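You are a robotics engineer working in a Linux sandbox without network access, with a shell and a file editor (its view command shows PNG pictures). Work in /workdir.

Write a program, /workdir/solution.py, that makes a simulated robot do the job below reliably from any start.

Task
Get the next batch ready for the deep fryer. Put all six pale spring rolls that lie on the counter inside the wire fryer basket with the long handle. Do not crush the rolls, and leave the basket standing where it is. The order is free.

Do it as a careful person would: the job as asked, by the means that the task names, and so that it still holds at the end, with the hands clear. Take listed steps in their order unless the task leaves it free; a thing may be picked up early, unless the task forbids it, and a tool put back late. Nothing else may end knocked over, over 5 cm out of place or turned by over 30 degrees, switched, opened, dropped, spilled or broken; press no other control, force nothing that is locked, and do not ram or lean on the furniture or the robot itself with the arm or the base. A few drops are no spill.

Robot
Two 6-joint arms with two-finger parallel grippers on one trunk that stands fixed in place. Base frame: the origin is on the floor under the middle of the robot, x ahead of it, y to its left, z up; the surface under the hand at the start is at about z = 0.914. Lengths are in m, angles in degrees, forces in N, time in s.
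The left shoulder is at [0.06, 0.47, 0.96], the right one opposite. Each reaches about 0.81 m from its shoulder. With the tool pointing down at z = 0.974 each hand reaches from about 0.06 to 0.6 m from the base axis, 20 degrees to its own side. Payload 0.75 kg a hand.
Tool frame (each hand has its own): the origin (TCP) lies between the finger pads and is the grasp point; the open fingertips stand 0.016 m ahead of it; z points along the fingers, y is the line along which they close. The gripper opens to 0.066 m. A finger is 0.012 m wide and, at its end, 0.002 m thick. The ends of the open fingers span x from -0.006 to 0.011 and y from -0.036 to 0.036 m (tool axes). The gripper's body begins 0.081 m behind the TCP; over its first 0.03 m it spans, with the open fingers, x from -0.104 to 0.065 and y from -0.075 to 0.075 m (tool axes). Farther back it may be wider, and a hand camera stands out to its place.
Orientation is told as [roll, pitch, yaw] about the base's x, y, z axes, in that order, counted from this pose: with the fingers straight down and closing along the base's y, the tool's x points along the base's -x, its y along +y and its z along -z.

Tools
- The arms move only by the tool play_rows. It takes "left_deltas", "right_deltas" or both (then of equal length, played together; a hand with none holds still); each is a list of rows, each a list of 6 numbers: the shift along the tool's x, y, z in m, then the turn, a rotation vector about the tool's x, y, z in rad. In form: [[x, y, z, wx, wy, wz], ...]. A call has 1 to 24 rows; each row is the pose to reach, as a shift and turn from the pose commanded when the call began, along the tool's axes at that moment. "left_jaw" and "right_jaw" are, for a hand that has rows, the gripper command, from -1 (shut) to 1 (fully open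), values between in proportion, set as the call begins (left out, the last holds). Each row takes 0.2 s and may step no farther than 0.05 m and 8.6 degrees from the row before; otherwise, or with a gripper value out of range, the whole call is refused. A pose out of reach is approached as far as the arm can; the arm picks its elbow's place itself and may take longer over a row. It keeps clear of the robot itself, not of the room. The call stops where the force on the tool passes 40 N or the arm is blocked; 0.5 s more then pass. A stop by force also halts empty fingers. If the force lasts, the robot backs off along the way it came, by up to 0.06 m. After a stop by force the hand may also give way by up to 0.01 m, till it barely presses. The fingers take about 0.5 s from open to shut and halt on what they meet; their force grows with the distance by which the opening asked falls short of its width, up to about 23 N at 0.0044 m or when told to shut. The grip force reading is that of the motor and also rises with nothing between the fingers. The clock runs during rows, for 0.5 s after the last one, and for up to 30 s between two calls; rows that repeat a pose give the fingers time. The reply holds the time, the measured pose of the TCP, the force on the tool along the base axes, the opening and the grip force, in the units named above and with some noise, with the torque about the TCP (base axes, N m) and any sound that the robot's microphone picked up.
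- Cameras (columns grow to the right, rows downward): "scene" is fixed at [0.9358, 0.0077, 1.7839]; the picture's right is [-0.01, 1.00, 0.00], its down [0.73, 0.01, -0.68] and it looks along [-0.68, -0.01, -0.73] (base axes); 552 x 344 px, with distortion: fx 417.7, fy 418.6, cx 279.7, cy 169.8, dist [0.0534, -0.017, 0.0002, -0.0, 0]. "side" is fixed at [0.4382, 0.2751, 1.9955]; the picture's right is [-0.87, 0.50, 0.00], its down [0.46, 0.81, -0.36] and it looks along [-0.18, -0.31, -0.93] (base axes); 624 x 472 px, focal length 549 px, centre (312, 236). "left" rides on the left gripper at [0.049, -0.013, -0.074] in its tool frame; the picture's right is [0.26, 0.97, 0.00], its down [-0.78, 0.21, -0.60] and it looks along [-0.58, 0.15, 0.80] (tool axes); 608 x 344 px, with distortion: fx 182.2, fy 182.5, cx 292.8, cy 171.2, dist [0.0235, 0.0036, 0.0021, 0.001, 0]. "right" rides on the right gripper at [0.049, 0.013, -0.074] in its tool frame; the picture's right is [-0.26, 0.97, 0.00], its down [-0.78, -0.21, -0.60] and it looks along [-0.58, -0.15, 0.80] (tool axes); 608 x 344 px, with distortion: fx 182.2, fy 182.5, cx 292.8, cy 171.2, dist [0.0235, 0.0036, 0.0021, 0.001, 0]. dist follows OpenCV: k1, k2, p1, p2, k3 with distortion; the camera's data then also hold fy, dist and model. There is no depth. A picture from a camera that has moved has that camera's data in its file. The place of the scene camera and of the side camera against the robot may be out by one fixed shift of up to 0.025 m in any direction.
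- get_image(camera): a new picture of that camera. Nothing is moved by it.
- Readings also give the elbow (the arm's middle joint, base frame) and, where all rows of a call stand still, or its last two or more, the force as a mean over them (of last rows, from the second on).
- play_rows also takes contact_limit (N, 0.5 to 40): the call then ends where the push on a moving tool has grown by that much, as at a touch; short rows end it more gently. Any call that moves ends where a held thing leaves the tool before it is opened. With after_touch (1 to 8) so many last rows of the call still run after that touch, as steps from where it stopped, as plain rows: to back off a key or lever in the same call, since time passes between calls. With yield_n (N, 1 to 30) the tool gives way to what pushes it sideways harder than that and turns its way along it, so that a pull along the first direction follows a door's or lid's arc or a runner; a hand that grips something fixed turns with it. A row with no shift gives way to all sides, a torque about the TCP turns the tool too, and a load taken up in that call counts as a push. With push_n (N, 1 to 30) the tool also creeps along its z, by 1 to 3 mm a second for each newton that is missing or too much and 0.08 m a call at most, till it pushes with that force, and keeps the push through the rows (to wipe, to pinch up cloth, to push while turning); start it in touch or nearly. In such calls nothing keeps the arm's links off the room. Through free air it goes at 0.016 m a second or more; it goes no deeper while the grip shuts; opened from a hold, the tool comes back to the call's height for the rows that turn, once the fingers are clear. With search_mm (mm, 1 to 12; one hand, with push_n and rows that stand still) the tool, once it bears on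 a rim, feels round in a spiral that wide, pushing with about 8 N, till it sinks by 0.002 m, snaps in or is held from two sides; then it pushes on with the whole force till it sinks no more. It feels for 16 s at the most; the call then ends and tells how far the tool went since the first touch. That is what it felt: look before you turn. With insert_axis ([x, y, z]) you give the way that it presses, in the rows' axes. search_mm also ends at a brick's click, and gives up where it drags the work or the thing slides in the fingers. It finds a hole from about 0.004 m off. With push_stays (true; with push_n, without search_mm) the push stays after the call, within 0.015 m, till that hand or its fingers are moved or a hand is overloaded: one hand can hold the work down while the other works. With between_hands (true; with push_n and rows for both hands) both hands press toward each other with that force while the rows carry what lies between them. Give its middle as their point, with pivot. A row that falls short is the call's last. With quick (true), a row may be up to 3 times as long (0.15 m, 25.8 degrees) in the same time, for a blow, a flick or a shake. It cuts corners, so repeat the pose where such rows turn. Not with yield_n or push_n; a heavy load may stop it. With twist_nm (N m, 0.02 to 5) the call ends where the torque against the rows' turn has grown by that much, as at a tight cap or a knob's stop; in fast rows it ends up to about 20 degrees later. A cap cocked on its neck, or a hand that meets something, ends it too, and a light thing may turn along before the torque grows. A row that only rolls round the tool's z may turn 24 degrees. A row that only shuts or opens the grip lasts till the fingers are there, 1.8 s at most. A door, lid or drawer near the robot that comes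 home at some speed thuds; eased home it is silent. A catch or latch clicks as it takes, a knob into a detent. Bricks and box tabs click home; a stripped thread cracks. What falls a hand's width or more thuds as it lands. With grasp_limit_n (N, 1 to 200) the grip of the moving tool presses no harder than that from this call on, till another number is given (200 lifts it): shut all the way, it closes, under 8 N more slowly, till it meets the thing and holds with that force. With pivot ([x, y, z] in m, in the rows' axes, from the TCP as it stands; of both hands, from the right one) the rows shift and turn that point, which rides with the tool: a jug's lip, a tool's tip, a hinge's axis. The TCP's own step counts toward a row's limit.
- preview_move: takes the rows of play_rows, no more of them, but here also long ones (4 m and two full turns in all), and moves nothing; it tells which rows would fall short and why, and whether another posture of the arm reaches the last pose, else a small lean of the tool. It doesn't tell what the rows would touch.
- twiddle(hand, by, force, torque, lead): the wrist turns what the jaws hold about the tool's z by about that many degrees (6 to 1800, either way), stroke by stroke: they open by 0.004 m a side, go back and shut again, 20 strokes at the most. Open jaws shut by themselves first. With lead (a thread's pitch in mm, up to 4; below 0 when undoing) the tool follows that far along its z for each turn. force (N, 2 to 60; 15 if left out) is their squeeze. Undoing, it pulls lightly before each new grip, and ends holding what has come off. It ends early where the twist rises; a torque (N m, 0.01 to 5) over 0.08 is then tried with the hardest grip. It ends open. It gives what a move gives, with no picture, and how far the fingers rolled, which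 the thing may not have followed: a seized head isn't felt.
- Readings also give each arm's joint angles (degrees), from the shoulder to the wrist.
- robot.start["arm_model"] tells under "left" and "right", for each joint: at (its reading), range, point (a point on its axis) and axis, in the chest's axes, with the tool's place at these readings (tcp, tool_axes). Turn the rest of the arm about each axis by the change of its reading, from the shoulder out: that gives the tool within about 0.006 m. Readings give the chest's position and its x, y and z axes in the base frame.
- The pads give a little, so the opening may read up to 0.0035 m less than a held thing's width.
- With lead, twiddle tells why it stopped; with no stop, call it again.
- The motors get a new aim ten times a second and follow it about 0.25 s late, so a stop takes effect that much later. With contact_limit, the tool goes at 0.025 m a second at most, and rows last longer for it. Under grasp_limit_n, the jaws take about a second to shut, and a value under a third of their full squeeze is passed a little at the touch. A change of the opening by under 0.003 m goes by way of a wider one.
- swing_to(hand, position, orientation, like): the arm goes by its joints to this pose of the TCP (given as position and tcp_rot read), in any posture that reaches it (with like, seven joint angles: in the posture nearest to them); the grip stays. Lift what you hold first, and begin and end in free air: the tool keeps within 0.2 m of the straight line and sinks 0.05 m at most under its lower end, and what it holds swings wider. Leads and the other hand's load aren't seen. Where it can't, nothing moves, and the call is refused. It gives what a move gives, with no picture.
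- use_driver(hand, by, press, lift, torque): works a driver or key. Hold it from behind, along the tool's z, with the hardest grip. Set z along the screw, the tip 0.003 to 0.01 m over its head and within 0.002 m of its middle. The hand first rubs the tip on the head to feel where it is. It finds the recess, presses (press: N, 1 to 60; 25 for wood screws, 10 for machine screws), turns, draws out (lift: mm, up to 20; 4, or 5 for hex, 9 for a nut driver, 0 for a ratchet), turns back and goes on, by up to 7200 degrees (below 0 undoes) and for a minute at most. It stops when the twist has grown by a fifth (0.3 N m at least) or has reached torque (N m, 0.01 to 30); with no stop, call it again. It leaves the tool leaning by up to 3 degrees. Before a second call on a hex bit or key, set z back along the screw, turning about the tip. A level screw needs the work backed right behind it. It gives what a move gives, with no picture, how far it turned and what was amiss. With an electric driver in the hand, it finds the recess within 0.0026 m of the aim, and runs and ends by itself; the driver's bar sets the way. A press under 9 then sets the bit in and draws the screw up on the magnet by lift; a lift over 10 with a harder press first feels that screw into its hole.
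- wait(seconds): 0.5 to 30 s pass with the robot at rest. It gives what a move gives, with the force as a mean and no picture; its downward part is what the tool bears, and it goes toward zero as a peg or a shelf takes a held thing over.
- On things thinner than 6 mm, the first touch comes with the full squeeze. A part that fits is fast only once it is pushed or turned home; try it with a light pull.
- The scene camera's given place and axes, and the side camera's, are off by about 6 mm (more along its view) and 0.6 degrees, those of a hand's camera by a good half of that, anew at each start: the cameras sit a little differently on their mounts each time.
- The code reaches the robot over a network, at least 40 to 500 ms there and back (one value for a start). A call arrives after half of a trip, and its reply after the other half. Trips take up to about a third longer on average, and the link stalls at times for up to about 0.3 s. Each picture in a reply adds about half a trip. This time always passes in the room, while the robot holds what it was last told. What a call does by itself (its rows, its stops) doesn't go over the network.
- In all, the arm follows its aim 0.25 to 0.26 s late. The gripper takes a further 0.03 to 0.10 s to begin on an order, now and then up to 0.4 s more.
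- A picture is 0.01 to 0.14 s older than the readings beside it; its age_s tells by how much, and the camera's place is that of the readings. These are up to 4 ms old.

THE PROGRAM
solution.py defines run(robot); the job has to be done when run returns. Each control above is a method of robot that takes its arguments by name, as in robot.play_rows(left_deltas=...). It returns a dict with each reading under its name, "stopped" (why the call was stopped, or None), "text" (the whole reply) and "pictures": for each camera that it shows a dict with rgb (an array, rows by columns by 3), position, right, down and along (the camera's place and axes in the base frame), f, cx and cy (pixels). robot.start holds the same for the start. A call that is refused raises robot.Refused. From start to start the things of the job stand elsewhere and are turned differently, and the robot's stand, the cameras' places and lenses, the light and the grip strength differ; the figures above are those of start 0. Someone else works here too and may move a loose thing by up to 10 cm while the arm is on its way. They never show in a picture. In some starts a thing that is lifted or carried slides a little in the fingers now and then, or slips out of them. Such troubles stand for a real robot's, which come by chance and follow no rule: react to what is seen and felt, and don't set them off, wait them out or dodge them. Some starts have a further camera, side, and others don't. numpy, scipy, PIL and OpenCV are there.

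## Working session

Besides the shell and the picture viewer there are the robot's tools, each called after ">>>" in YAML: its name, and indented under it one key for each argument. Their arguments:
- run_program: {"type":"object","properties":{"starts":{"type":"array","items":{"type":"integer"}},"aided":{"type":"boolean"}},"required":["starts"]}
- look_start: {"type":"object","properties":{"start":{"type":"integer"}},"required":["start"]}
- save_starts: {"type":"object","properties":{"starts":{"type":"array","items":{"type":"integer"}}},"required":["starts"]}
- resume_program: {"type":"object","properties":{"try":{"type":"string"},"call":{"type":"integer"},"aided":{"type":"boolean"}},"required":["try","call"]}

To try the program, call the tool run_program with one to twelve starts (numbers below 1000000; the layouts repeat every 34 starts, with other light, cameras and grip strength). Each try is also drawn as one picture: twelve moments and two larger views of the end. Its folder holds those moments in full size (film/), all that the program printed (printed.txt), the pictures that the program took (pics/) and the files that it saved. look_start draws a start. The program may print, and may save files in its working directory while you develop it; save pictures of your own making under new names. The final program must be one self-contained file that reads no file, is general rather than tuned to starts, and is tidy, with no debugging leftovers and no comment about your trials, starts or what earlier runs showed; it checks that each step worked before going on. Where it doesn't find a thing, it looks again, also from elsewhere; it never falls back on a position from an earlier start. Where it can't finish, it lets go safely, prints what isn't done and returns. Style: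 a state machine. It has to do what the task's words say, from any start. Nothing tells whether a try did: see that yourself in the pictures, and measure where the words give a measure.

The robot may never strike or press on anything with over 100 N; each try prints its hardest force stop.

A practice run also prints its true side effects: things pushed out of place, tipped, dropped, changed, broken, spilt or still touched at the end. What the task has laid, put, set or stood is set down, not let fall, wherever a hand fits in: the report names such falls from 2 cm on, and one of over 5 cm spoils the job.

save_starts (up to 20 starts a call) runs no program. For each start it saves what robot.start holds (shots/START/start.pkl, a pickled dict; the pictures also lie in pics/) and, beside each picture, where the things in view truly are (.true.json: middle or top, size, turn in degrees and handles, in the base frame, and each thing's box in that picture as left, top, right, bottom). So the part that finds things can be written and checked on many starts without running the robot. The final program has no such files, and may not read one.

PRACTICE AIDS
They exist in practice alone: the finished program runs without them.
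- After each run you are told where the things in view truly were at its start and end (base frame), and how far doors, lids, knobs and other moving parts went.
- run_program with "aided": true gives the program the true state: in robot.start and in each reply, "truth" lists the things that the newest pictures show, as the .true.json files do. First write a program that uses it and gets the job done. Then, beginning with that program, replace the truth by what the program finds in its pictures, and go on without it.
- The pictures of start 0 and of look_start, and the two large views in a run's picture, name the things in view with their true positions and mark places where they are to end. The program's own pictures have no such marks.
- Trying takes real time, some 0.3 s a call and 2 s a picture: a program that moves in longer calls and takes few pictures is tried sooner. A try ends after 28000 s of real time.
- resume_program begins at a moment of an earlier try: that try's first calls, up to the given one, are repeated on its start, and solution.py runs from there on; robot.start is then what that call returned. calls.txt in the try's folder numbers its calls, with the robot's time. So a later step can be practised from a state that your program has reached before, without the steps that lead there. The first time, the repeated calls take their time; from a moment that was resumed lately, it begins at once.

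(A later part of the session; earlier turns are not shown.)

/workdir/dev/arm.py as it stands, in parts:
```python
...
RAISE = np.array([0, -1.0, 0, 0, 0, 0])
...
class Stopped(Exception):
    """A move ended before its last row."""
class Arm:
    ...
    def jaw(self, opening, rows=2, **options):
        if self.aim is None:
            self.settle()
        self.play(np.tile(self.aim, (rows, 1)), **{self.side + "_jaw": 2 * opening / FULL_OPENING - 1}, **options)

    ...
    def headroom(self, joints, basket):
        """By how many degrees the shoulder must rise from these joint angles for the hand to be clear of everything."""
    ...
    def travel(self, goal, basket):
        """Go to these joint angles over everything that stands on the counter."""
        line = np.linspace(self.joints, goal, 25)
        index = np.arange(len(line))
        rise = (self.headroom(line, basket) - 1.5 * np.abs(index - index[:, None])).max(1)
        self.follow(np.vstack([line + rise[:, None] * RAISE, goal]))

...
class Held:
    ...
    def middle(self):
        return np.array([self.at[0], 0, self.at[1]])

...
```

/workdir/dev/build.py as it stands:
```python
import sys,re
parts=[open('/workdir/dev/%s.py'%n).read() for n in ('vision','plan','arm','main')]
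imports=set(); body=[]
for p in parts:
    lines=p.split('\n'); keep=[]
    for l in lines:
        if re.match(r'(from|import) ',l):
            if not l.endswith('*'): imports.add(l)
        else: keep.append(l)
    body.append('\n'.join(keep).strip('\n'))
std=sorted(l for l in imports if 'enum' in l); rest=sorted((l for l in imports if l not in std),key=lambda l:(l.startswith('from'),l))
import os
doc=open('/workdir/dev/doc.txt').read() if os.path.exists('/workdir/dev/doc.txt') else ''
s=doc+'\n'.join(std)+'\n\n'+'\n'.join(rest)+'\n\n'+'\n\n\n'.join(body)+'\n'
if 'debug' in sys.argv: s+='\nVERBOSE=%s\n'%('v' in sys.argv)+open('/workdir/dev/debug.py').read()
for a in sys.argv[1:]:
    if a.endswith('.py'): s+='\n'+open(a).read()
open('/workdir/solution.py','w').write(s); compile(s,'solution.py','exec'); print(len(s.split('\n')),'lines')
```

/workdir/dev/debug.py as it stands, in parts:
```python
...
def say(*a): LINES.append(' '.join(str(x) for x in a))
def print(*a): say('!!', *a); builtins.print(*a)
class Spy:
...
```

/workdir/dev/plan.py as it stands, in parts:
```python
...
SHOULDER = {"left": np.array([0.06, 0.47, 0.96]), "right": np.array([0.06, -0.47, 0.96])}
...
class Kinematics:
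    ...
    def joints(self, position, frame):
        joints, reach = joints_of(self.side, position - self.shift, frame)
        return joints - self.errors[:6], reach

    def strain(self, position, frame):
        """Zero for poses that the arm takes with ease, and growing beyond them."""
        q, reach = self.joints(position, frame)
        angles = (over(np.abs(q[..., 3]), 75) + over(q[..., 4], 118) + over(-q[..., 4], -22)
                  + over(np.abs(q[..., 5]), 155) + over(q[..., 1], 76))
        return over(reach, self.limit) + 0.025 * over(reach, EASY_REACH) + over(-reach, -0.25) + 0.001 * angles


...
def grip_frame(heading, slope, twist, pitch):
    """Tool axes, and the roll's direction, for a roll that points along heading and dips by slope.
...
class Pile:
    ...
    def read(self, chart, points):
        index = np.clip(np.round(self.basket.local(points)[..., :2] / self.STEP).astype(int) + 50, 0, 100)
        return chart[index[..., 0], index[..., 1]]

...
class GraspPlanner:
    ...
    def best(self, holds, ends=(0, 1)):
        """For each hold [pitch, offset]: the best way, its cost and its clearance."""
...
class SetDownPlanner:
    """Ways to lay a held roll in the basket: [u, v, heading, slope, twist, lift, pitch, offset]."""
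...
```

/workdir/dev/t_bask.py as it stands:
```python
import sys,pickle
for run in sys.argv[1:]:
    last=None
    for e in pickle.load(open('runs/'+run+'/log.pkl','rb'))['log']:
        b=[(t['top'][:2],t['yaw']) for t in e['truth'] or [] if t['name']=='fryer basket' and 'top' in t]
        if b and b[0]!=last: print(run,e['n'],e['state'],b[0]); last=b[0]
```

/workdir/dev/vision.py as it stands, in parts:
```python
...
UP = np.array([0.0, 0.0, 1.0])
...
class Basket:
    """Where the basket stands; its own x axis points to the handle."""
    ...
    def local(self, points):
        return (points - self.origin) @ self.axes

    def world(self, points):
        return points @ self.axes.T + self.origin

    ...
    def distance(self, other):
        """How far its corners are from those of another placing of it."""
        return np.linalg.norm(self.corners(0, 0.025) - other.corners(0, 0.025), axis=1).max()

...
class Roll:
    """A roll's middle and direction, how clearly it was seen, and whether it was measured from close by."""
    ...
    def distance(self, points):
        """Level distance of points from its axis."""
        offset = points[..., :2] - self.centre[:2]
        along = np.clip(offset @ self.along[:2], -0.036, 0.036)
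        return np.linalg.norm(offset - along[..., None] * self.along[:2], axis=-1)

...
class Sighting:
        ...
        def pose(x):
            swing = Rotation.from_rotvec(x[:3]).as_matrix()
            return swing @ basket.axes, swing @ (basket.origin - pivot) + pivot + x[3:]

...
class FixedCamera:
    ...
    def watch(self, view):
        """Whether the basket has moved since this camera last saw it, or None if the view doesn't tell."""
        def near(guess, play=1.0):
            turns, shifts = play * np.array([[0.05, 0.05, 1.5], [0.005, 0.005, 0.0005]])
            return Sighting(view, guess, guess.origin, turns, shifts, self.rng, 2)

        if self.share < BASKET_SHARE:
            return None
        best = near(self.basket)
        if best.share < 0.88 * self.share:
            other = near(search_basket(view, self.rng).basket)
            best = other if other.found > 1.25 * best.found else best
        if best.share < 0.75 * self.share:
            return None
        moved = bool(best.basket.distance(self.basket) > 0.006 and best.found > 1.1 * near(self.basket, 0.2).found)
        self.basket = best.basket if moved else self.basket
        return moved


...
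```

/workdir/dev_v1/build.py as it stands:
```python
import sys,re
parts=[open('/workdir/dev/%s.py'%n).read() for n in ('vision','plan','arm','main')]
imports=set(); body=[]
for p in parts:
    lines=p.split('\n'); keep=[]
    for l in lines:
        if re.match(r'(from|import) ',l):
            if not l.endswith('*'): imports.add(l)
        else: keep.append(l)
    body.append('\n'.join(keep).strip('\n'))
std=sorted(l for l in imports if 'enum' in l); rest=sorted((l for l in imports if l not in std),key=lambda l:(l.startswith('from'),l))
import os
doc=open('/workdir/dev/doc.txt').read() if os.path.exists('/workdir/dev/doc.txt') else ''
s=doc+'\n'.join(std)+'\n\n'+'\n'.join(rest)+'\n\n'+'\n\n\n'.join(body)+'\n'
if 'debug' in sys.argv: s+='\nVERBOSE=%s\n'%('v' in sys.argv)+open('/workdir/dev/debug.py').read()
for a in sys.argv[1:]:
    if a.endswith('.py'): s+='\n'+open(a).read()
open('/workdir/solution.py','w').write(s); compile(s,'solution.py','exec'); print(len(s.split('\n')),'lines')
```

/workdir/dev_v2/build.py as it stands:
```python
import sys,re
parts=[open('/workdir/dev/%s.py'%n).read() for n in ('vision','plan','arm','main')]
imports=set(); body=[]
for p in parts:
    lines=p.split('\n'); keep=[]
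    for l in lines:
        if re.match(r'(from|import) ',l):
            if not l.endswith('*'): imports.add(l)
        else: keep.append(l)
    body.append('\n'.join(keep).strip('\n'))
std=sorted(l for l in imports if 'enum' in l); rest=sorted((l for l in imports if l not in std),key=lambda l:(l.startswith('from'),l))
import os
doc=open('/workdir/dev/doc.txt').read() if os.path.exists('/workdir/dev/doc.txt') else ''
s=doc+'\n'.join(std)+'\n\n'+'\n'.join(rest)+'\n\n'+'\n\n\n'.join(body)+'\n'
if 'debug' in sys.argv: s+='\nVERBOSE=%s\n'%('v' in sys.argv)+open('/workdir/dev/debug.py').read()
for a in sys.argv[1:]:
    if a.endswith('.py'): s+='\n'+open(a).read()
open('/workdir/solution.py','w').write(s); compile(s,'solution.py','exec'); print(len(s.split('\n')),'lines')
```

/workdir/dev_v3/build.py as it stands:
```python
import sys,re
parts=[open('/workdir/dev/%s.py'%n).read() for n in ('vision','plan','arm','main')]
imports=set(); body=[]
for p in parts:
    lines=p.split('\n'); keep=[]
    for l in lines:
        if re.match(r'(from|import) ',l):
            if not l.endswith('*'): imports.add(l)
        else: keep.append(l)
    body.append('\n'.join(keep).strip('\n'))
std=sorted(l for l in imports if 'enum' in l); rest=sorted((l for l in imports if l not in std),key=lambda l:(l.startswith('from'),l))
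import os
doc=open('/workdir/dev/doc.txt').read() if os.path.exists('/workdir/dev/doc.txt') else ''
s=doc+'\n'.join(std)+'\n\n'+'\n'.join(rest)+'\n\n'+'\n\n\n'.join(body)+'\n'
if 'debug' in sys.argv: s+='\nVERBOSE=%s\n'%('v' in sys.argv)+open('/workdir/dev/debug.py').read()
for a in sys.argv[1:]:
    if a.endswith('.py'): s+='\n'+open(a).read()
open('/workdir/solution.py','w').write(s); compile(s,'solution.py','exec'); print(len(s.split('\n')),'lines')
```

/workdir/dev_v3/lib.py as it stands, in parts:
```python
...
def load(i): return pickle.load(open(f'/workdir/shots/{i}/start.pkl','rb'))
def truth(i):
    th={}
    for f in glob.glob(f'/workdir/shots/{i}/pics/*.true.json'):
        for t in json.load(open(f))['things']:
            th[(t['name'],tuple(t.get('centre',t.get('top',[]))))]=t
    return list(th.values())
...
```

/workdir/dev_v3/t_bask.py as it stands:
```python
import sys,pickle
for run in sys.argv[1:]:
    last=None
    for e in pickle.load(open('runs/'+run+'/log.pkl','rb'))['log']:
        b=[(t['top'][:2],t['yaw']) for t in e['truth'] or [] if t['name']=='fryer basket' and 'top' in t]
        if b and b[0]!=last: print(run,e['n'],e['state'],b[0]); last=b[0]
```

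```bash
cd /workdir; sed -i 's/best.found > 1.1 \* near(self.basket, 0.2)/best.found > 1.05 * near(self.basket, 0.2)/' dev/vision.py; python3 dev/t_sim.py $(seq 0 2 33) > dev/o1.txt & python3 dev/t_sim.py $(seq 1 2 33) > dev/o2.txt; wait; cat dev/o1.txt dev/o2.txt | sort -n | cut -c1-190
```

```text
0 l 12(11 g18 f9) | l 13(11 g18 f5) | l 18(16 g20 f8) | r 28(24 g14 f11) | r 22(20 g18 f6) | r 53(49 g17 f14) 13s
1 l 28(19 g18 f12) | l 26(20 g12 f5) | l 21(18 g20 f9) | r 24(21 g18 f11) | r 22(20 g18 f6) | r 79(50 g25 f9) 12s
2 l 22(19 g17 f13) | l 38(35 g12 f7) | l 71(35 g12 f10) | r 18(14 g18 f5) | r 28(25 g18 f11) | r 38(35 g12 f14) 13s
3 r 16(12 g18 f12) | r 20(15 g15 f9) | r 49(22 g18 f13) | l 40(37 g17 f12) | l 41(38 g18 f7) | l 72(53 g13 f5) 11s
4 l 25(18 g18 f12) | l 50(46 g12 f13) | l 38(34 g12 f13) | r 23(19 g13 f13) | r 47(40 g12 f18) | r 52(48 g12 f11) 11s
5 r 23(14 g18 f8) | r 23(19 g16 f13) | r 32(22 g20 f9) | l 45(40 g14 f13) | l 38(37 g15 f5) | l 51(50 g13 f12) 12s
6 r 16(13 g19 f12) | r 29(25 g18 f13) | r 34(25 g12 f9) | l 43(41 g14 f9) | l 51(47 g17 f13) | l 52(49 g17 f26) 14s
7 r 13(11 g18 f12) | r 49(18 g16 f13) | r 49(20 g18 f9) | l 13(12 g19 f4) | l 19(18 g19 f6) | l 40(39 g18 f6) 10s
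8 r 14(11 g18 f11) | r 24(15 g18 f9) | r 53(25 g19 f13) | l 18(15 g18 f6) | l 21(21 g18 f6) | l 41(40 g19 f8) 12s
9 r 14(12 g18 f12) | r 25(13 g18 f5) | r 27(22 g17 f8) | l 32(27 g18 f12) | l 44(41 g18 f7) | l 39(35 g18 f12) 11s
10 r 13(9 g19 f10) | r 14(11 g18 f8) | r 44(18 g18 f12) | l 28(20 g17 f9) | l 21(20 g18 f5) | l 40(38 g18 f8) 9s
11 r 13(10 g18 f8) | r 18(15 g18 f10) | r 20(18 g19 f10) | l 39(37 g18 f10) | l 38(36 g12 f20) | l 38(20 g13 f10) 8s
12 r 12(9 g18 f9) | l 15(13 g18 f7) | r 18(16 g21 f9) | l 38(34 g14 f6) | l 27(26 g17 f11) | r 72(45 g17 f13) 11s
13 r 16(13 g18 f12) | r 31(25 g18 f13) | r 35(27 g12 f12) | l 49(43 g15 f11) | l 43(39 g18 f12) | l 96(71 g19 f17) 10s
14 r 10(8 g18 f8) | l 11(10 g18 f3) | r 18(16 g18 f7) | r 18(17 g22 f6) | l 22(21 g19 f6) | l 42(40 g18 f11) 10s
15 l 27(24 g16 f13) | l 57(45 g16 f20) | r 45(44 g14 f11) | r 45(45 g13 f11) | l 97(82 g12 f20) | r 76(73 g12 f16) 25s
16 l 22(19 g17 f13) | l 35(33 g12 f16) | l 92(47 g12 f16) | r 43(42 g15 f13) | r 46(43 g18 f5) | r 106(62 g12 f16) 14s
17 r 14(11 g18 f11) | r 17(14 g17 f10) | r 57(20 g19 f10) | l 15(13 g18 f5) | l 28(24 g19 f7) | l 52(39 g19 f7) 15s
18 r 16(12 g18 f12) | r 16(13 g18 f10) | l 23(20 g18 f12) | l 45(27 g13 f13) | r 34(30 g12 f11) | l 57(51 g13 f13) 12s
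19 r 17(15 g18 f13) | l 43(37 g12 f13) | l 28(24 g15 f11) | l 61(57 g12 f15) | r 82(65 g12 f15) | r 102(84 g10 f17) 15s
20 r 10(8 g18 f6) | r 12(12 g18 f4) | l 46(19 g18 f10) | l 30(28 g16 f12) | l 22(21 g18 f5) | r 37(31 g13 f18) 9s
21 r 19(13 g18 f10) | r 21(16 g16 f10) | r 53(20 g18 f13) | l 19(17 g18 f6) | l 20(19 g19 f7) | l 41(39 g18 f9) 12s
22 r 9(8 g18 f5) | r 15(13 g19 f5) | r 20(20 g26 f6) | l 25(24 g14 f8) | l 13(12 g14 f11) | l 16(14 g18 f7) 8s
23 r 17(15 g18 f13) | r 33(28 g18 f14) | r 83(34 g13 f13) | l 39(36 g18 f6) | l 57(45 g20 f19) | l 50(49 g14 f13) 16s
24 l 12(10 g18 f11) | l 13(11 g18 f7) | l 19(16 g21 f5) | r 16(14 g18 f6) | r 23(22 g19 f7) | r 40(38 g18 f7) 11s
25 r 70(13 g18 f7) | l-relay 79 [430.  95.] | r 35(19 g18 f10) | l-relay 54 [430.  95.] | r 44(27 g18 f9) | r 22(19 g16 f7) | r 20(19 g19 f5) | r 32(30 g18 f12) 26s
26 l 12(10 g19 f11) | l 17(14 g18 f5) | l 22(19 g23 f10) | r 30(29 g18 f10) | r 31(30 g12 f11) | r 60(25 g18 f10) 11s
27 l 15(14 g18 f10) | l 21(18 g15 f6) | l 20(16 g22 f5) | r 20(17 g18 f7) | r 25(24 g18 f6) | r 27(24 g19 f14) 8s
28 r 16(12 g18 f12) | r 16(13 g18 f10) | l 23(20 g18 f12) | l 33(24 g13 f11) | r 44(24 g17 f12) | l 72(54 g12 f11) 11s
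29 l 14(13 g18 f12) | l 12(10 g18 f5) | l 17(16 g20 f5) | r 21(19 g16 f10) | r 20(18 g21 f5) | r 66(43 g18 f14) 9s
30 r 14(11 g19 f12) | r 15(13 g18 f11) | r 44(23 g19 f10) | l 16(15 g18 f5) | l 39(21 g18 f6) | l 42(41 g18 f9) 10s
31 l 17(15 g18 f13) | l 47(42 g11 f12) | l 37(33 g12 f8) | r 28(27 g12 f17) | r 40(35 g18 f16) | r 68(60 g18 f7) 10s
32 r 23(15 g15 f9) | r 22(19 g14 f12) | r 29(25 g12 f11) | l 28(26 g19 f13) | l 42(39 g15 f5) | l 44(41 g18 f11) 11s
33 r-relay 67 [ 415. -100.] | l 36(20 g18 f13) | r 99(92 g12 f36) | l 53(26 g18 f10) | l 24(22 g18 f6) | l 35(27 g20 f12) | l 52(48 g18 f14) 21s
```

>>> save_starts:
  starts: [1003,1004,1005,20011,20012,300021,300022,777777,900001,900002,555,556]

```text
shots/1003: start.pkl, pics/000_scene.true.json, pics/000_right.true.json, pics/000_left.true.json, pics/000_side.true.json
shots/1004: start.pkl, pics/000_scene.true.json, pics/000_right.true.json, pics/000_left.true.json, pics/000_side.true.json
shots/1005: start.pkl, pics/000_scene.true.json, pics/000_right.true.json, pics/000_left.true.json, pics/000_side.true.json
shots/20011: start.pkl, pics/000_scene.true.json, pics/000_right.true.json, pics/000_left.true.json, pics/000_side.true.json
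shots/20012: start.pkl, pics/000_scene.true.json, pics/000_right.true.json, pics/000_left.true.json, pics/000_side.true.json
shots/300021: start.pkl, pics/000_scene.true.json, pics/000_right.true.json, pics/000_left.true.json, pics/000_side.true.json
shots/300022: start.pkl, pics/000_scene.true.json, pics/000_right.true.json, pics/000_left.true.json, pics/000_side.true.json
shots/777777: start.pkl, pics/000_scene.true.json, pics/000_right.true.json, pics/000_left.true.json, pics/000_side.true.json
shots/900001: start.pkl, pics/000_scene.true.json, pics/000_right.true.json, pics/000_left.true.json, pics/000_side.true.json
shots/900002: start.pkl, pics/000_scene.true.json, pics/000_right.true.json, pics/000_left.true.json, pics/000_side.true.json
shots/555: start.pkl, pics/000_scene.true.json, pics/000_right.true.json, pics/000_left.true.json, pics/000_side.true.json
shots/556: start.pkl, pics/000_scene.true.json, pics/000_right.true.json, pics/000_left.true.json, pics/000_side.true.json
```

```bash
cd /workdir; for i in 1003 1004 1005 20011 20012 300021 300022 777777 900001 900002 555 556; do echo $i $((i%34)) $(ls shots/$i/pics | grep png); done; python3 dev/build.py debug
```

```text
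1003 17 000_left.png 000_right.png 000_scene.png 000_side.png
1004 18 000_left.png 000_right.png 000_scene.png 000_side.png
1005 19 000_left.png 000_right.png 000_scene.png 000_side.png
20011 19 000_left.png 000_right.png 000_scene.png 000_side.png
20012 20 000_left.png 000_right.png 000_scene.png 000_side.png
300021 5 000_left.png 000_right.png 000_scene.png 000_side.png
300022 6 000_left.png 000_right.png 000_scene.png 000_side.png
777777 27 000_left.png 000_right.png 000_scene.png 000_side.png
900001 21 000_left.png 000_right.png 000_scene.png 000_side.png
900002 22 000_left.png 000_right.png 000_scene.png 000_side.png
555 11 000_left.png 000_right.png 000_scene.png 000_side.png
556 12 000_left.png 000_right.png 000_scene.png 000_side.png
1620 lines
```

```bash
cd /workdir; cat > dev/x_noside.py <<'EOF'
_init = Spy.__init__
def init(s, robot):
    _init(s, robot); s.start = dict(s.start, pictures={k: v for k, v in s.start['pictures'].items() if k != 'side'})
Spy.__init__ = init
EOF
python3 dev/build.py debug dev/x_noside.py
```

```text
1625 lines
```

>>> run_program:
  starts: [1003,1035,1002,1009,1014,1017,20033,300043]
  aided: true

```text
start 1003: the program ran to its end; ended at 375 s after 205 calls; force stops 0; side effects: none; picture: runs/017_start1003/film.png
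truly, at the start (base frame, m): spring roll middle [0.536, -0.088, 0.926], turned -158.0 degrees; fryer basket top [0.44, 0.05, 0.918], turned 90.0 degrees; spring roll middle [0.431, -0.195, 0.925], turned 142.0 degrees; spring roll middle [0.3, -0.241, 0.926], turned 115.0 degrees; spring roll middle [0.612, 0.224, 0.926], turned 18.0 degrees; spring roll middle [0.371, 0.274, 0.926], turned 28.0 degrees; spring roll middle [0.33, 0.194, 0.927], turned 19.0 degrees; tea towel middle [0.399, 0.46, 0.917], its own corners [[0.304, 0.322, 0.915], [0.31, 0.321, 0.917], [0.31, 0.331, 0.918], [0.307, 0.333, 0.919]], 26% lying open; raw chicken nugget middle [0.6, -0.42, 0.933], turned -89.0 degrees; kitchen scale tare button middle [0.569, 0.325, 0.933], slid to -0.0 (shut 0.0, open 0.002); trivet middle [0.44, 0.77, 0.923], turned -90.0 degrees; raw chicken nugget middle [0.642, -0.454, 0.933], turned -93.0 degrees; raw chicken nugget middle [0.642, -0.386, 0.933], turned 94.0 degrees; kitchen scale middle [0.655, 0.38, 0.923], turned -90.0 degrees; dinner plate middle [0.665, -0.42, 0.926], turned -90.0 degrees
truly, at the end (base frame, m): spring roll middle [0.489, 0.061, 0.948], turned -90.0 degrees; fryer basket top [0.44, 0.05, 0.918], turned 90.0 degrees; spring roll middle [0.471, 0.054, 0.929], turned 89.0 degrees; spring roll middle [0.506, 0.053, 0.93], turned -91.0 degrees; spring roll middle [0.446, 0.043, 0.94], turned -91.0 degrees; spring roll middle [0.421, 0.041, 0.93], turned 87.0 degrees; spring roll middle [0.393, 0.01, 0.947], turned -160.0 degrees; tea towel middle [0.399, 0.46, 0.917], its own corners [[0.304, 0.322, 0.915], [0.31, 0.321, 0.917], [0.31, 0.331, 0.918], [0.307, 0.333, 0.919]], 26% lying open; kitchen scale tare button middle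 [0.569, 0.325, 0.933], slid to -0.0 (shut 0.0, open 0.002); raw chicken nugget middle [0.6, -0.42, 0.933], turned -89.0 degrees; trivet middle [0.44, 0.77, 0.923], turned -90.0 degrees; raw chicken nugget middle [0.642, -0.454, 0.933], turned -93.0 degrees; raw chicken nugget middle [0.642, -0.386, 0.933], turned 94.0 degrees; kitchen scale middle [0.655, 0.38, 0.923], turned -90.0 degrees; dinner plate middle [0.665, -0.42, 0.926], turned -90.0 degrees
truly, parts that move: kitchen scale tare button slides from 0 (shut) to 2 (open) mm: -0 at the start, -0 to -0 on the way, -0 at the end; left cupboard door turns from 0 (shut) to 108 (open) degrees: 0 at the start, 0 to 0 on the way, 0 at the end
Done: 6 rolls are in the basket.

start 1035: the program ran to its end; ended at 432 s after 196 calls; force stops 0; side effects: none; picture: runs/017_start1035/film.png
truly, at the start (base frame, m): spring roll middle [0.521, -0.347, 0.926], turned -76.0 degrees; fryer basket top [0.52, -0.044, 0.918], turned 94.0 degrees; spring roll middle [0.56, -0.21, 0.925], turned -123.0 degrees; spring roll middle [0.417, -0.309, 0.926], turned 108.0 degrees; spring roll middle [0.602, 0.152, 0.926], turned -25.0 degrees; spring roll middle [0.573, 0.223, 0.926], turned 178.0 degrees; spring roll middle [0.431, 0.159, 0.927], turned -115.0 degrees; tea towel middle [0.499, 0.41, 0.917], its own corners [[0.404, 0.272, 0.915], [0.41, 0.271, 0.917], [0.41, 0.281, 0.918], [0.407, 0.283, 0.919]], 26% lying open; trivet middle [0.54, 0.72, 0.923], turned -90.0 degrees
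truly, at the end (base frame, m): spring roll middle [0.619, -0.02, 0.931], turned -86.0 degrees; fryer basket top [0.52, -0.044, 0.918], turned 94.0 degrees; spring roll middle [0.565, -0.014, 0.939], turned -81.0 degrees; spring roll middle [0.593, -0.038, 0.932], turned 95.0 degrees; spring roll middle [0.514, -0.044, 0.932], turned -63.0 degrees; spring roll middle [0.552, -0.057, 0.93], turned 112.0 degrees; spring roll middle [0.508, -0.1, 0.931], turned -20.0 degrees; tea towel middle [0.499, 0.41, 0.917], its own corners [[0.404, 0.272, 0.915], [0.41, 0.271, 0.917], [0.41, 0.281, 0.918], [0.407, 0.283, 0.919]], 26% lying open; trivet middle [0.54, 0.72, 0.923], turned -90.0 degrees
truly, parts that move: kitchen scale tare button slides from 0 (shut) to 2 (open) mm: -0 at the start, -0 to -0 on the way, -0 at the end; left cupboard door turns from 0 (shut) to 108 (open) degrees: 0 at the start, 0 to 0 on the way, 0 at the end; right cupboard door turns from 0 (shut) to 108 (open) degrees: 0 at the start, 0 to 0 on the way, 0 at the end
Done: 6 rolls are in the basket.

start 1002: the program ran to its end; ended at 407 s after 205 calls; force stops 0; side effects: none; picture: runs/017_start1002/film.png
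truly, at the start (base frame, m): spring roll middle [0.508, -0.188, 0.926], turned -10.0 degrees; fryer basket top [0.49, -0.05, 0.918], turned 90.0 degrees; spring roll middle [0.466, -0.394, 0.925], turned -57.0 degrees; spring roll middle [0.357, -0.309, 0.926], turned -49.0 degrees; spring roll middle [0.494, 0.172, 0.926], turned -167.0 degrees; spring roll middle [0.532, 0.076, 0.926], turned -3.0 degrees; spring roll middle [0.362, 0.133, 0.927], turned -169.0 degrees; tea towel middle [0.449, 0.36, 0.917], its own corners [[0.354, 0.222, 0.915], [0.36, 0.221, 0.917], [0.36, 0.231, 0.918], [0.357, 0.233, 0.919]], 26% lying open; trivet middle [0.49, 0.67, 0.923], turned -90.0 degrees; raw chicken nugget middle [0.65, -0.52, 0.933], turned -89.0 degrees
truly, at the end (base frame, m): spring roll middle [0.589, -0.057, 0.931], turned 90.0 degrees; fryer basket top [0.49, -0.05, 0.918], turned 90.0 degrees; spring roll middle [0.471, -0.038, 0.929], turned -89.0 degrees; spring roll middle [0.498, -0.062, 0.933], turned -89.0 degrees; spring roll middle [0.552, -0.064, 0.93], turned 95.0 degrees; spring roll middle [0.524, -0.052, 0.933], turned -85.0 degrees; spring roll middle [0.568, -0.063, 0.949], turned 91.0 degrees; tea towel middle [0.449, 0.36, 0.917], its own corners [[0.354, 0.222, 0.915], [0.36, 0.221, 0.917], [0.36, 0.231, 0.918], [0.357, 0.233, 0.919]], 26% lying open; trivet middle [0.49, 0.67, 0.923], turned -90.0 degrees; raw chicken nugget middle [0.65, -0.52, 0.933], turned -89.0 degrees
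truly, parts that move: kitchen scale tare button slides from 0 (shut) to 2 (open) mm: -0 at the start, -0 to -0 on the way, -0 at the end; left cupboard door turns from 0 (shut) to 108 (open) degrees: 0 at the start, 0 to 0 on the way, 0 at the end
Done: 6 rolls are in the basket.

start 1009: the program ran to its end; ended at 350 s after 193 calls; force stops 0; side effects: none; picture: runs/017_start1009/film.png
truly, at the start (base frame, m): spring roll middle [0.585, -0.224, 0.926], turned 80.0 degrees; fryer basket top [0.491, 0.015, 0.918], turned 87.0 degrees; spring roll middle [0.559, -0.127, 0.925], turned 170.0 degrees; spring roll middle [0.441, -0.226, 0.926], turned -80.0 degrees; spring roll middle [0.611, 0.191, 0.926], turned 158.0 degrees; spring roll middle [0.513, 0.231, 0.926], turned 98.0 degrees; spring roll middle [0.434, 0.192, 0.927], turned -111.0 degrees; tea towel middle [0.499, 0.46, 0.917], its own corners [[0.404, 0.322, 0.915], [0.41, 0.321, 0.917], [0.41, 0.331, 0.918], [0.407, 0.333, 0.919]], 26% lying open; trivet middle [0.54, 0.77, 0.923], turned -90.0 degrees
truly, at the end (base frame, m): spring roll middle [0.579, 0.025, 0.93], turned 83.0 degrees; fryer basket top [0.491, 0.015, 0.918], turned 88.0 degrees; spring roll middle [0.498, 0.065, 0.942], turned 165.0 degrees; spring roll middle [0.539, 0.027, 0.93], turned -92.0 degrees; spring roll middle [0.5, -0.039, 0.93], turned 165.0 degrees; spring roll middle [0.482, 0.017, 0.93], turned 133.0 degrees; spring roll middle [0.558, -0.009, 0.95], turned -88.0 degrees; tea towel middle [0.499, 0.46, 0.917], its own corners [[0.404, 0.322, 0.915], [0.41, 0.321, 0.917], [0.41, 0.331, 0.918], [0.407, 0.333, 0.919]], 26% lying open
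truly, parts that move: kitchen scale tare button slides from 0 (shut) to 2 (open) mm: -0 at the start, -0 to -0 on the way, -0 at the end
Done: 6 rolls are in the basket.

start 1014: the program ran to its end; ended at 378 s after 204 calls; force stops 0; side effects: none; picture: runs/017_start1014/film.png
truly, at the start (base frame, m): spring roll middle [0.564, -0.172, 0.926], turned -21.0 degrees; fryer basket top [0.49, 0.0, 0.918], turned 90.0 degrees; spring roll middle [0.47, -0.23, 0.925], turned -90.0 degrees; spring roll middle [0.395, -0.248, 0.926], turned -71.0 degrees; spring roll middle [0.57, 0.156, 0.926], turned 164.0 degrees; spring roll middle [0.47, 0.21, 0.926], turned -90.0 degrees; spring roll middle [0.363, 0.201, 0.927], turned 100.0 degrees; tea towel middle [0.449, 0.41, 0.917], its own corners [[0.354, 0.272, 0.915], [0.36, 0.271, 0.917], [0.36, 0.281, 0.918], [0.357, 0.283, 0.919]], 26% lying open; trivet middle [0.49, 0.72, 0.923], turned -90.0 degrees; raw chicken nugget middle [0.65, -0.47, 0.933], turned -89.0 degrees; kitchen scale tare button middle [0.619, 0.275, 0.933], slid to -0.0 (shut 0.0, open 0.002)
truly, at the end (base frame, m): spring roll middle [0.5, 0.002, 0.932], turned 90.0 degrees; fryer basket top [0.49, 0.0, 0.918], turned 90.0 degrees; spring roll middle [0.475, 0.015, 0.929], turned -90.0 degrees; spring roll middle [0.527, -0.001, 0.93], turned -89.0 degrees; spring roll middle [0.571, -0.019, 0.958], turned 108.0 degrees; spring roll middle [0.588, 0.013, 0.933], turned 90.0 degrees; spring roll middle [0.559, 0.002, 0.934], turned -89.0 degrees; tea towel middle [0.449, 0.41, 0.917], its own corners [[0.354, 0.272, 0.915], [0.36, 0.271, 0.917], [0.36, 0.281, 0.918], [0.357, 0.283, 0.919]], 26%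 lying open; trivet middle [0.49, 0.72, 0.923], turned -90.0 degrees; raw chicken nugget middle [0.65, -0.47, 0.933], turned -89.0 degrees; kitchen scale tare button middle [0.619, 0.275, 0.933], slid to -0.0 (shut 0.0, open 0.002)
truly, parts that move: kitchen scale tare button slides from 0 (shut) to 2 (open) mm: -0 at the start, -0 to -0 on the way, -0 at the end; left cupboard door turns from 0 (shut) to 108 (open) degrees: 0 at the start, 0 to 0 on the way, 0 at the end
Done: 6 rolls are in the basket.

start 1017: the program ran to its end; ended at 367 s after 196 calls; force stops 0; side effects: none; picture: runs/017_start1017/film.png
truly, at the start (base frame, m): spring roll middle [0.522, -0.212, 0.926], turned -121.0 degrees; fryer basket top [0.535, -0.014, 0.918], turned 82.0 degrees; spring roll middle [0.44, -0.345, 0.925], turned 146.0 degrees; spring roll middle [0.379, -0.246, 0.926], turned 7.0 degrees; spring roll middle [0.54, 0.192, 0.926], turned -103.0 degrees; spring roll middle [0.452, 0.169, 0.926], turned -52.0 degrees; spring roll middle [0.349, 0.175, 0.927], turned -83.0 degrees; tea towel middle [0.449, 0.41, 0.917], its own corners [[0.354, 0.272, 0.915], [0.36, 0.271, 0.917], [0.36, 0.281, 0.918], [0.357, 0.283, 0.919]], 26% lying open; trivet middle [0.49, 0.72, 0.923], turned -90.0 degrees; raw chicken nugget middle [0.65, -0.47, 0.933], turned -89.0 degrees; kitchen scale tare button middle [0.619, 0.275, 0.933], slid to -0.0 (shut 0.0, open 0.002)
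truly, at the end (base frame, m): spring roll middle [0.502, 0.035, 0.949], turned -31.0 degrees; fryer basket top [0.535, -0.014, 0.918], turned 82.0 degrees; spring roll middle [0.528, -0.005, 0.929], turned 85.0 degrees; spring roll middle [0.546, 0.001, 0.95], turned 85.0 degrees; spring roll middle [0.559, -0.027, 0.93], turned -90.0 degrees; spring roll middle [0.576, -0.03, 0.951], turned -91.0 degrees; spring roll middle [0.591, -0.025, 0.931], turned -92.0 degrees; tea towel middle [0.449, 0.41, 0.917], its own corners [[0.354, 0.272, 0.915], [0.36, 0.271, 0.917], [0.36, 0.281, 0.918], [0.357, 0.283, 0.919]], 26% lying open; trivet middle [0.49, 0.72, 0.923], turned -90.0 degrees; raw chicken nugget middle [0.65, -0.47, 0.933], turned -89.0 degrees; kitchen scale tare button middle [0.619, 0.275, 0.933], slid to -0.0 (shut 0.0, open 0.002); raw chicken nugget middle [0.692, -0.504, 0.933], turned -93.0 degrees; raw chicken nugget middle [0.692, -0.436, 0.933], turned 94.0 degrees
truly, parts that move: kitchen scale tare button slides from 0 (shut) to 2 (open) mm: -0 at the start, -0 to -0 on the way, -0 at the end
Done: 6 rolls are in the basket.

start 20033: the program ran to its end; ended at 400 s after 195 calls; force stops 0; side effects: none; picture: runs/017_start20033/film.png
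truly, at the start (base frame, m): spring roll middle [0.522, -0.097, 0.926], turned 169.0 degrees; fryer basket top [0.44, 0.05, 0.918], turned 90.0 degrees; spring roll middle [0.336, -0.086, 0.925], turned -19.0 degrees; spring roll middle [0.388, -0.29, 0.926], turned 17.0 degrees; spring roll middle [0.496, 0.252, 0.926], turned 69.0 degrees; spring roll middle [0.42, 0.26, 0.926], turned -90.0 degrees; spring roll middle [0.342, 0.272, 0.927], turned 141.0 degrees; tea towel middle [0.399, 0.46, 0.917], its own corners [[0.304, 0.322, 0.915], [0.31, 0.321, 0.917], [0.31, 0.331, 0.918], [0.307, 0.333, 0.919]], 26% lying open; kitchen scale tare button middle [0.569, 0.325, 0.933], slid to -0.0 (shut 0.0, open 0.002); raw chicken nugget middle [0.6, -0.42, 0.933], turned -89.0 degrees; trivet middle [0.44, 0.77, 0.923], turned -90.0 degrees; raw chicken nugget middle [0.642, -0.454, 0.933], turned -93.0 degrees; raw chicken nugget middle [0.642, -0.386, 0.933], turned 94.0 degrees; kitchen scale middle [0.655, 0.38, 0.923], turned -90.0 degrees; dinner plate middle [0.665, -0.42, 0.926], turned -90.0 degrees
truly, at the end (base frame, m): spring roll middle [0.468, 0.059, 0.931], turned -91.0 degrees; fryer basket top [0.44, 0.05, 0.918], turned 90.0 degrees; spring roll middle [0.487, 0.036, 0.951], turned 88.0 degrees; spring roll middle [0.501, 0.055, 0.93], turned 87.0 degrees; spring roll middle [0.456, 0.056, 0.953], turned -90.0 degrees; spring roll middle [0.441, 0.04, 0.934], turned 91.0 degrees; spring roll middle [0.413, 0.045, 0.931], turned 91.0 degrees; tea towel middle [0.399, 0.46, 0.917], its own corners [[0.304, 0.322, 0.915], [0.31, 0.321, 0.917], [0.31, 0.331, 0.918], [0.307, 0.333, 0.919]], 26% lying open; kitchen scale tare button middle [0.569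, 0.325, 0.933], slid to -0.0 (shut 0.0, open 0.002); raw chicken nugget middle [0.6, -0.42, 0.933], turned -89.0 degrees; trivet middle [0.44, 0.77, 0.923], turned -90.0 degrees; raw chicken nugget middle [0.642, -0.454, 0.933], turned -93.0 degrees; raw chicken nugget middle [0.642, -0.386, 0.933], turned 94.0 degrees; kitchen scale middle [0.655, 0.38, 0.923], turned -90.0 degrees
truly, parts that move: kitchen scale tare button slides from 0 (shut) to 2 (open) mm: -0 at the start, -0 to -0 on the way, -0 at the end; left cupboard door turns from 0 (shut) to 108 (open) degrees: 0 at the start, 0 to 0 on the way, 0 at the end
Done: 6 rolls are in the basket.

start 300043: the program ran to its end; ended at 415 s after 212 calls; force stops 0; side effects: none; picture: runs/017_start300043/film.png
truly, at the start (base frame, m): spring roll middle [0.458, -0.31, 0.926], turned 1.0 degrees; fryer basket top [0.401, -0.049, 0.918], turned 96.0 degrees; spring roll middle [0.543, -0.222, 0.925], turned -96.0 degrees; spring roll middle [0.457, -0.216, 0.926], turned 53.0 degrees; spring roll middle [0.539, 0.184, 0.926], turned 85.0 degrees; spring roll middle [0.372, 0.247, 0.926], turned -174.0 degrees; spring roll middle [0.373, 0.142, 0.927], turned 30.0 degrees; tea towel middle [0.449, 0.41, 0.917], its own corners [[0.354, 0.272, 0.915], [0.36, 0.271, 0.917], [0.36, 0.281, 0.918], [0.357, 0.283, 0.919]], 26% lying open; trivet middle [0.49, 0.72, 0.923], turned -90.0 degrees; raw chicken nugget middle [0.65, -0.47, 0.933], turned -89.0 degrees; kitchen scale tare button middle [0.619, 0.275, 0.933], slid to -0.0 (shut 0.0, open 0.002)
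truly, at the end (base frame, m): spring roll middle [0.363, -0.061, 0.93], turned -84.0 degrees; fryer basket top [0.401, -0.049, 0.918], turned 96.0 degrees; spring roll middle [0.391, -0.055, 0.929], turned -83.0 degrees; spring roll middle [0.393, -0.041, 0.952], turned 95.0 degrees; spring roll middle [0.42, -0.055, 0.93], turned 96.0 degrees; spring roll middle [0.455, -0.046, 0.93], turned -79.0 degrees; spring roll middle [0.438, -0.047, 0.95], turned -82.0 degrees; tea towel middle [0.449, 0.41, 0.917], its own corners [[0.355, 0.272, 0.915], [0.36, 0.271, 0.917], [0.36, 0.281, 0.918], [0.357, 0.283, 0.919]], 26% lying open; trivet middle [0.49, 0.72, 0.923], turned -90.0 degrees; raw chicken nugget middle [0.65, -0.47, 0.933], turned -89.0 degrees; kitchen scale tare button middle [0.619, 0.275, 0.933], slid to -0.0 (shut 0.0, open 0.002)
truly, parts that move: kitchen scale tare button slides from 0 (shut) to 2 (open) mm: -0 at the start, -0 to -0 on the way, -0 at the end; left cupboard door turns from 0 (shut) to 108 (open) degrees: 0 at the start, 0 to 0 on the way, 0 at the end
Done: 6 rolls are in the basket.
```

```bash
cd /workdir; grep -c "MOVED\|UNSURE" runs/017*/trace.txt | cut -d/ -f2- | tr '\n' ' '; echo; grep "held" runs/017*/trace.txt | grep -v "slid 0.0" | cut -d/ -f2- | cut -c5-130; grep "sight.*None\|!!" runs/017*/trace.txt | grep -v Done; grep -h "basket at" runs/017*/trace.txt | cut -c1-80 | paste - - | head -12; grep -h shares runs/017*/trace.txt;  python3 dev/t_bask.py $(ls runs | grep 017_) | grep -v find_basket; grep -h "follow" runs/017*/trace.txt | sed 's/.*mm \[//; s/\].*//' | python3 -c "
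import sys,numpy as np
a=np.array([[float(x) for x in l.split()] for l in sys.stdin]); print(len(a),a.mean(0).round(1),a.std(0).round(1),np.abs(a).max(0))"
```

```text
017_start1002/trace.txt:0 017_start1003/trace.txt:0 017_start1009/trace.txt:0 017_start1014/trace.txt:0 017_start1017/trace.txt:0 017_start1035/trace.txt:0 017_start20033/trace.txt:0 017_start300043/trace.txt:0 
start1002/trace.txt:    held 192 [ 8.9  2.9 31.2] slid 2.7 match 0.18>0.66 w 0.0258 true [ 7.8 -2.3 -0.2]
start1003/trace.txt:    held 82 [21.1  0.7 18. ] slid 6.6 match 0.56>0.80 w 0.0241 true [29.3  0.3 -2.2]
start1014/trace.txt:    held 47 [20.6  3.7  3. ] slid 10.1 match 0.25>0.68 w 0.0247 true [18.2  3.8 -4.5]
start300043/trace.txt:    held 80 [21.5  2.8 17.7] slid 13.7 match 0.25>0.77 w 0.0237 true [26.7  1.8  1.1]
    basket at [478.1 -43.4] -0.6 [([0.49, -0.05], 0.0)]	    basket at [494.  -49.3] -0.2 [([0.49, -0.05], 0.0)]
    basket at [443.2  43.2] 0.1 [([0.44, 0.05], 0.0)]	    basket at [440.1  50.2] -0.4 [([0.44, 0.05], 0.0)]
    basket at [480.8  31.4] -1.9 [([0.491, 0.015], -3.0)]	    basket at [498.7  14.4] -2.8 [([0.491, 0.015], -3.0)]
    basket at [473.3   0.2] 0.3 [([0.49, 0.0], 0.0)]	    basket at [498.    0.9] -0.7 [([0.49, 0.0], 0.0)]
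    basket at [498.1   1.5] -0.9 [([0.49, 0.0], 0.0)]	    basket at [516.8 -32.1] -7.8 [([0.535, -0.014], -8.0)]
    basket at [538.4 -13.3] -8.0 [([0.535, -0.014], -8.0)]	    basket at [537.5 -14.6] -8.6 [([0.535, -0.014], -8.0)]
    basket at [519.9 -41.4] 4.0 [([0.52, -0.044], 4.0)]	    basket at [525.9 -43.9] 4.0 [([0.52, -0.044], 4.0)]
    basket at [433.6  26. ] -0.0 [([0.44, 0.05], 0.0)]	    basket at [442.7  50.5] -0.0 [([0.44, 0.05], 0.0)]
    basket at [442.   50.8] 0.5 [([0.44, 0.05], 0.0)]	    basket at [410.4 -38. ] 6.7 [([0.401, -0.049], 6.0)]
    basket at [399.9 -51.6] 6.3 [([0.401, -0.049], 6.0)]	
    misfit [1.1 1.  0.4 0.2 0.5 1.7 0.4 0.3 0.2 0.6] shares [0.62]
    misfit [0.7 0.6 0.7 0.5 0.4 0.5 0.8 0.5 0.4 0.5] shares [0.72]
    misfit [0.8 1.3 0.4 0.3 0.9 0.4 0.4 1.1 0.3 0.6] shares [0.54]
    misfit [0.3 0.3 0.5 0.3 0.2 0.5 0.3 0.2 0.7 0.4] shares [0.69]
    misfit [0.6 0.9 0.4 0.8 0.3 0.5 0.3 0.4 0.4 0.4] shares [0.66]
    misfit [0.5 0.7 0.2 0.4 0.7 0.5 0.6 0.4 0.5 0.3] shares [0.73]
    misfit [0.7 0.8 0.4 0.5 0.5 0.5 0.4 0.4 0.4 0.3] shares [0.63]
    misfit [1.  0.9 1.1 1.7 0.7 2.3 2.1 0.4 0.9 0.2] shares [0.76]
017_start1009 191 inspect ([0.491, 0.015], 88.0)
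96 [0.1 0.1 0.7] [0.7 0.8 2. ] [2.  2.  5.6]
```

View /workdir/runs/017_start1035/film.png

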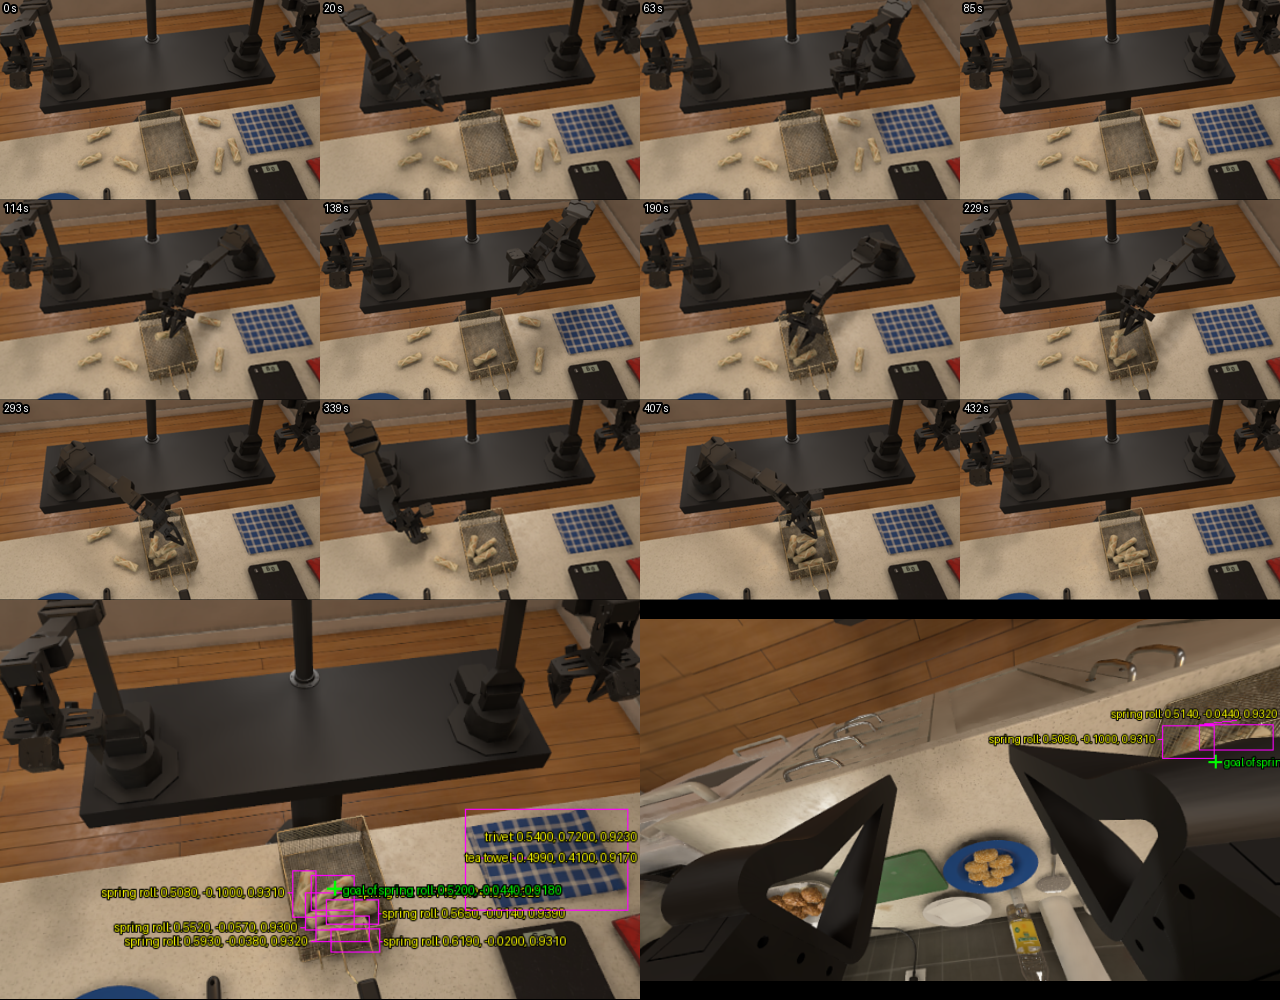

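```bash
cd /workdir; cat > dev/t_moved.py <<'EOF'
# rolls on the counter that changed place between pictures
import sys,pickle,numpy as np
for run in sys.argv[1:]:
    L=pickle.load(open(run+'/log.pkl','rb'))['log']; known=None; out=[]
    for e in L:
        if not e['truth']: continue
        b=[t for t in L[0]['truth'] if t['name']=='fryer basket'][0]['top']
        T=[np.array(t['centre']) for t in e['truth'] if t['name']=='spring roll']
        T=[t for t in T if t[2]<.929 and (abs(t[0]-b[0])>.11 or abs(t[1]-b[1])>.09)]
        if known is None: known=T; continue
        for t in T:
            d=min(np.linalg.norm(t-k) for k in known)
            if d>.006: out.append('%d %s %s d%.0f'%(e['n'],e['state'],(t[:2]*1e3).round(),d*1e3)); known.append(t)
    print(run[5:],' | '.join(out))
EOF
python3 dev/t_moved.py runs/01[3-7]*
```

```text
013_start59 59 choose [449.  64.] d86 | 59 choose [409. 150.] d9 | 72 grasp [416. 154.] d8 | 164 choose [431.  93.] d34
014_start43 
014_start47 
014_start53 
014_start67 59 choose [397. -73.] d88
015_start35 
015_start37 
015_start38 
015_start39 
015_start41 
015_start42 
015_start44 
015_start45 
017_start1002 
017_start1003 
017_start1009 
017_start1014 186 grasp [572. 162.] d6
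017_start1017 
017_start1035 
017_start20033 
017_start300043 
```

```bash
cd /workdir; python3 - <<'EOF'
import sys; sys.path.insert(0,'dev')
from lib import *
for i in (12,14,18,20,21,22,24,26,27,29,30,32):
    T=truth(i); b=[t for t in T if t['name']=='fryer basket'][0]
    print(i,b['top'][:2],b['yaw'],'key',int(round(sum(t['centre'][0] for t in T if t['name']=='spring roll')*1000)))
EOF
cat > dev/x_trouble.py <<'EOF'
# ---- development only: emulated troubles, by spoiling what the program believes or by opening the hand
exec(open('/workdir/dev/scn.py').read())
def scenario(j):
    if not hasattr(j, 'scn'):
        key = sum(t['centre'][0] for t in j.robot.start['truth'] if t['name'] == 'spring roll') * 1000
        j.scn = dict(SCN[min(SCN, key=lambda k: abs(k - key))]); j.count = {}; say('SCENARIO', j.scn)
    return j.scn
def spoil_basket(j, dx, dy, dh):
    old = j.basket; new = Basket(old.origin[0] + dx, old.origin[1] + dy, old.heading + dh)
    j.laid = [Roll(new.world(old.local(r.centre)), r.heading + dh) for r in j.laid]; j.basket = j.guess = new
    for c in j.cameras: c.basket = new
def spoil_roll(j, al, ac, dh):
    r = j.plan.roll; new = Roll(r.centre + al * r.along + ac * np.cross(UP, r.along), r.heading + dh, r.score, r.exact)
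    j.waiting = [o for o in j.waiting if o.distance(r.centre) > 0.015] + [new]; j.plan.roll = new
def let_go(j):
    j.arm.jaw(0.05); j.arm.jaw(0, 5); raise Stopped('emulated slip')
def slip(j, share):
    a = j.arm; pl = SetDownPlanner(a.model, a.margin, j.basket, j.laid, a.held.middle())
    p, f = (v[0] for v in pl.pose(j.plan.place[None])[:2]); goal = a.model.joints(p, f)[0]
    goal = goal + a.headroom(goal[None], j.basket)[0] * RAISE
    q = a.joints + share * (goal - a.joints); a.travel(q + a.headroom(q[None], j.basket)[0] * RAISE, j.basket); let_go(j)
def drop_at(j, u, v, heading):
    a = j.arm; c = j.basket.world(np.array([u, v * np.sign(SHOULDER[a.side][1]), 0.0])); best = None
    for end in (0, 180):
        f, _ = grip_frame(j.basket.heading + heading + end, 0, 0.0, a.held.at[2]); p = c + [0, 0, 0.125] - f @ a.held.middle()
        s = a.model.strain(p, f) + 1e-5 * abs(a.model.joints(p, f)[0][5])
        if best is None or s < best[0]: best = s, p, f
    a.travel(a.model.joints(*best[1:])[0], j.basket); let_go(j)
def hook(name):
    f = getattr(Job, name)
    def g(j):
        scn = scenario(j); j.count[name] = j.count.get(name, 0) + 1
        if (name, j.count[name]) in scn:
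            what, *args = scn[name, j.count[name]]; say('TROUBLE', name, what, args); globals()[what](j, *args)
        return f(j)
    setattr(Job, name, g)
for n in ('approach', 'grasp', 'carry', 'choose'): hook(n)
EOF
```

```text
12 [0.44, 0.0] 90.0 key 2676
14 [0.39, 0.0] 90.0 key 2376
18 [0.49, 0.0] 90.0 key 2752
20 [0.39, 0.0] 90.0 key 2459
21 [0.447, 0.051] 88.0 key 2609
22 [0.345, 0.016] 88.0 key 2270
24 [0.419, -0.029] 98.0 key 2737
26 [0.452, -0.012] 89.0 key 2548
27 [0.401, -0.049] 96.0 key 2742
29 [0.415, -0.013] 92.0 key 2883
30 [0.469, 0.024] 96.0 key 2756
32 [0.513, 0.018] 73.0 key 2511
```

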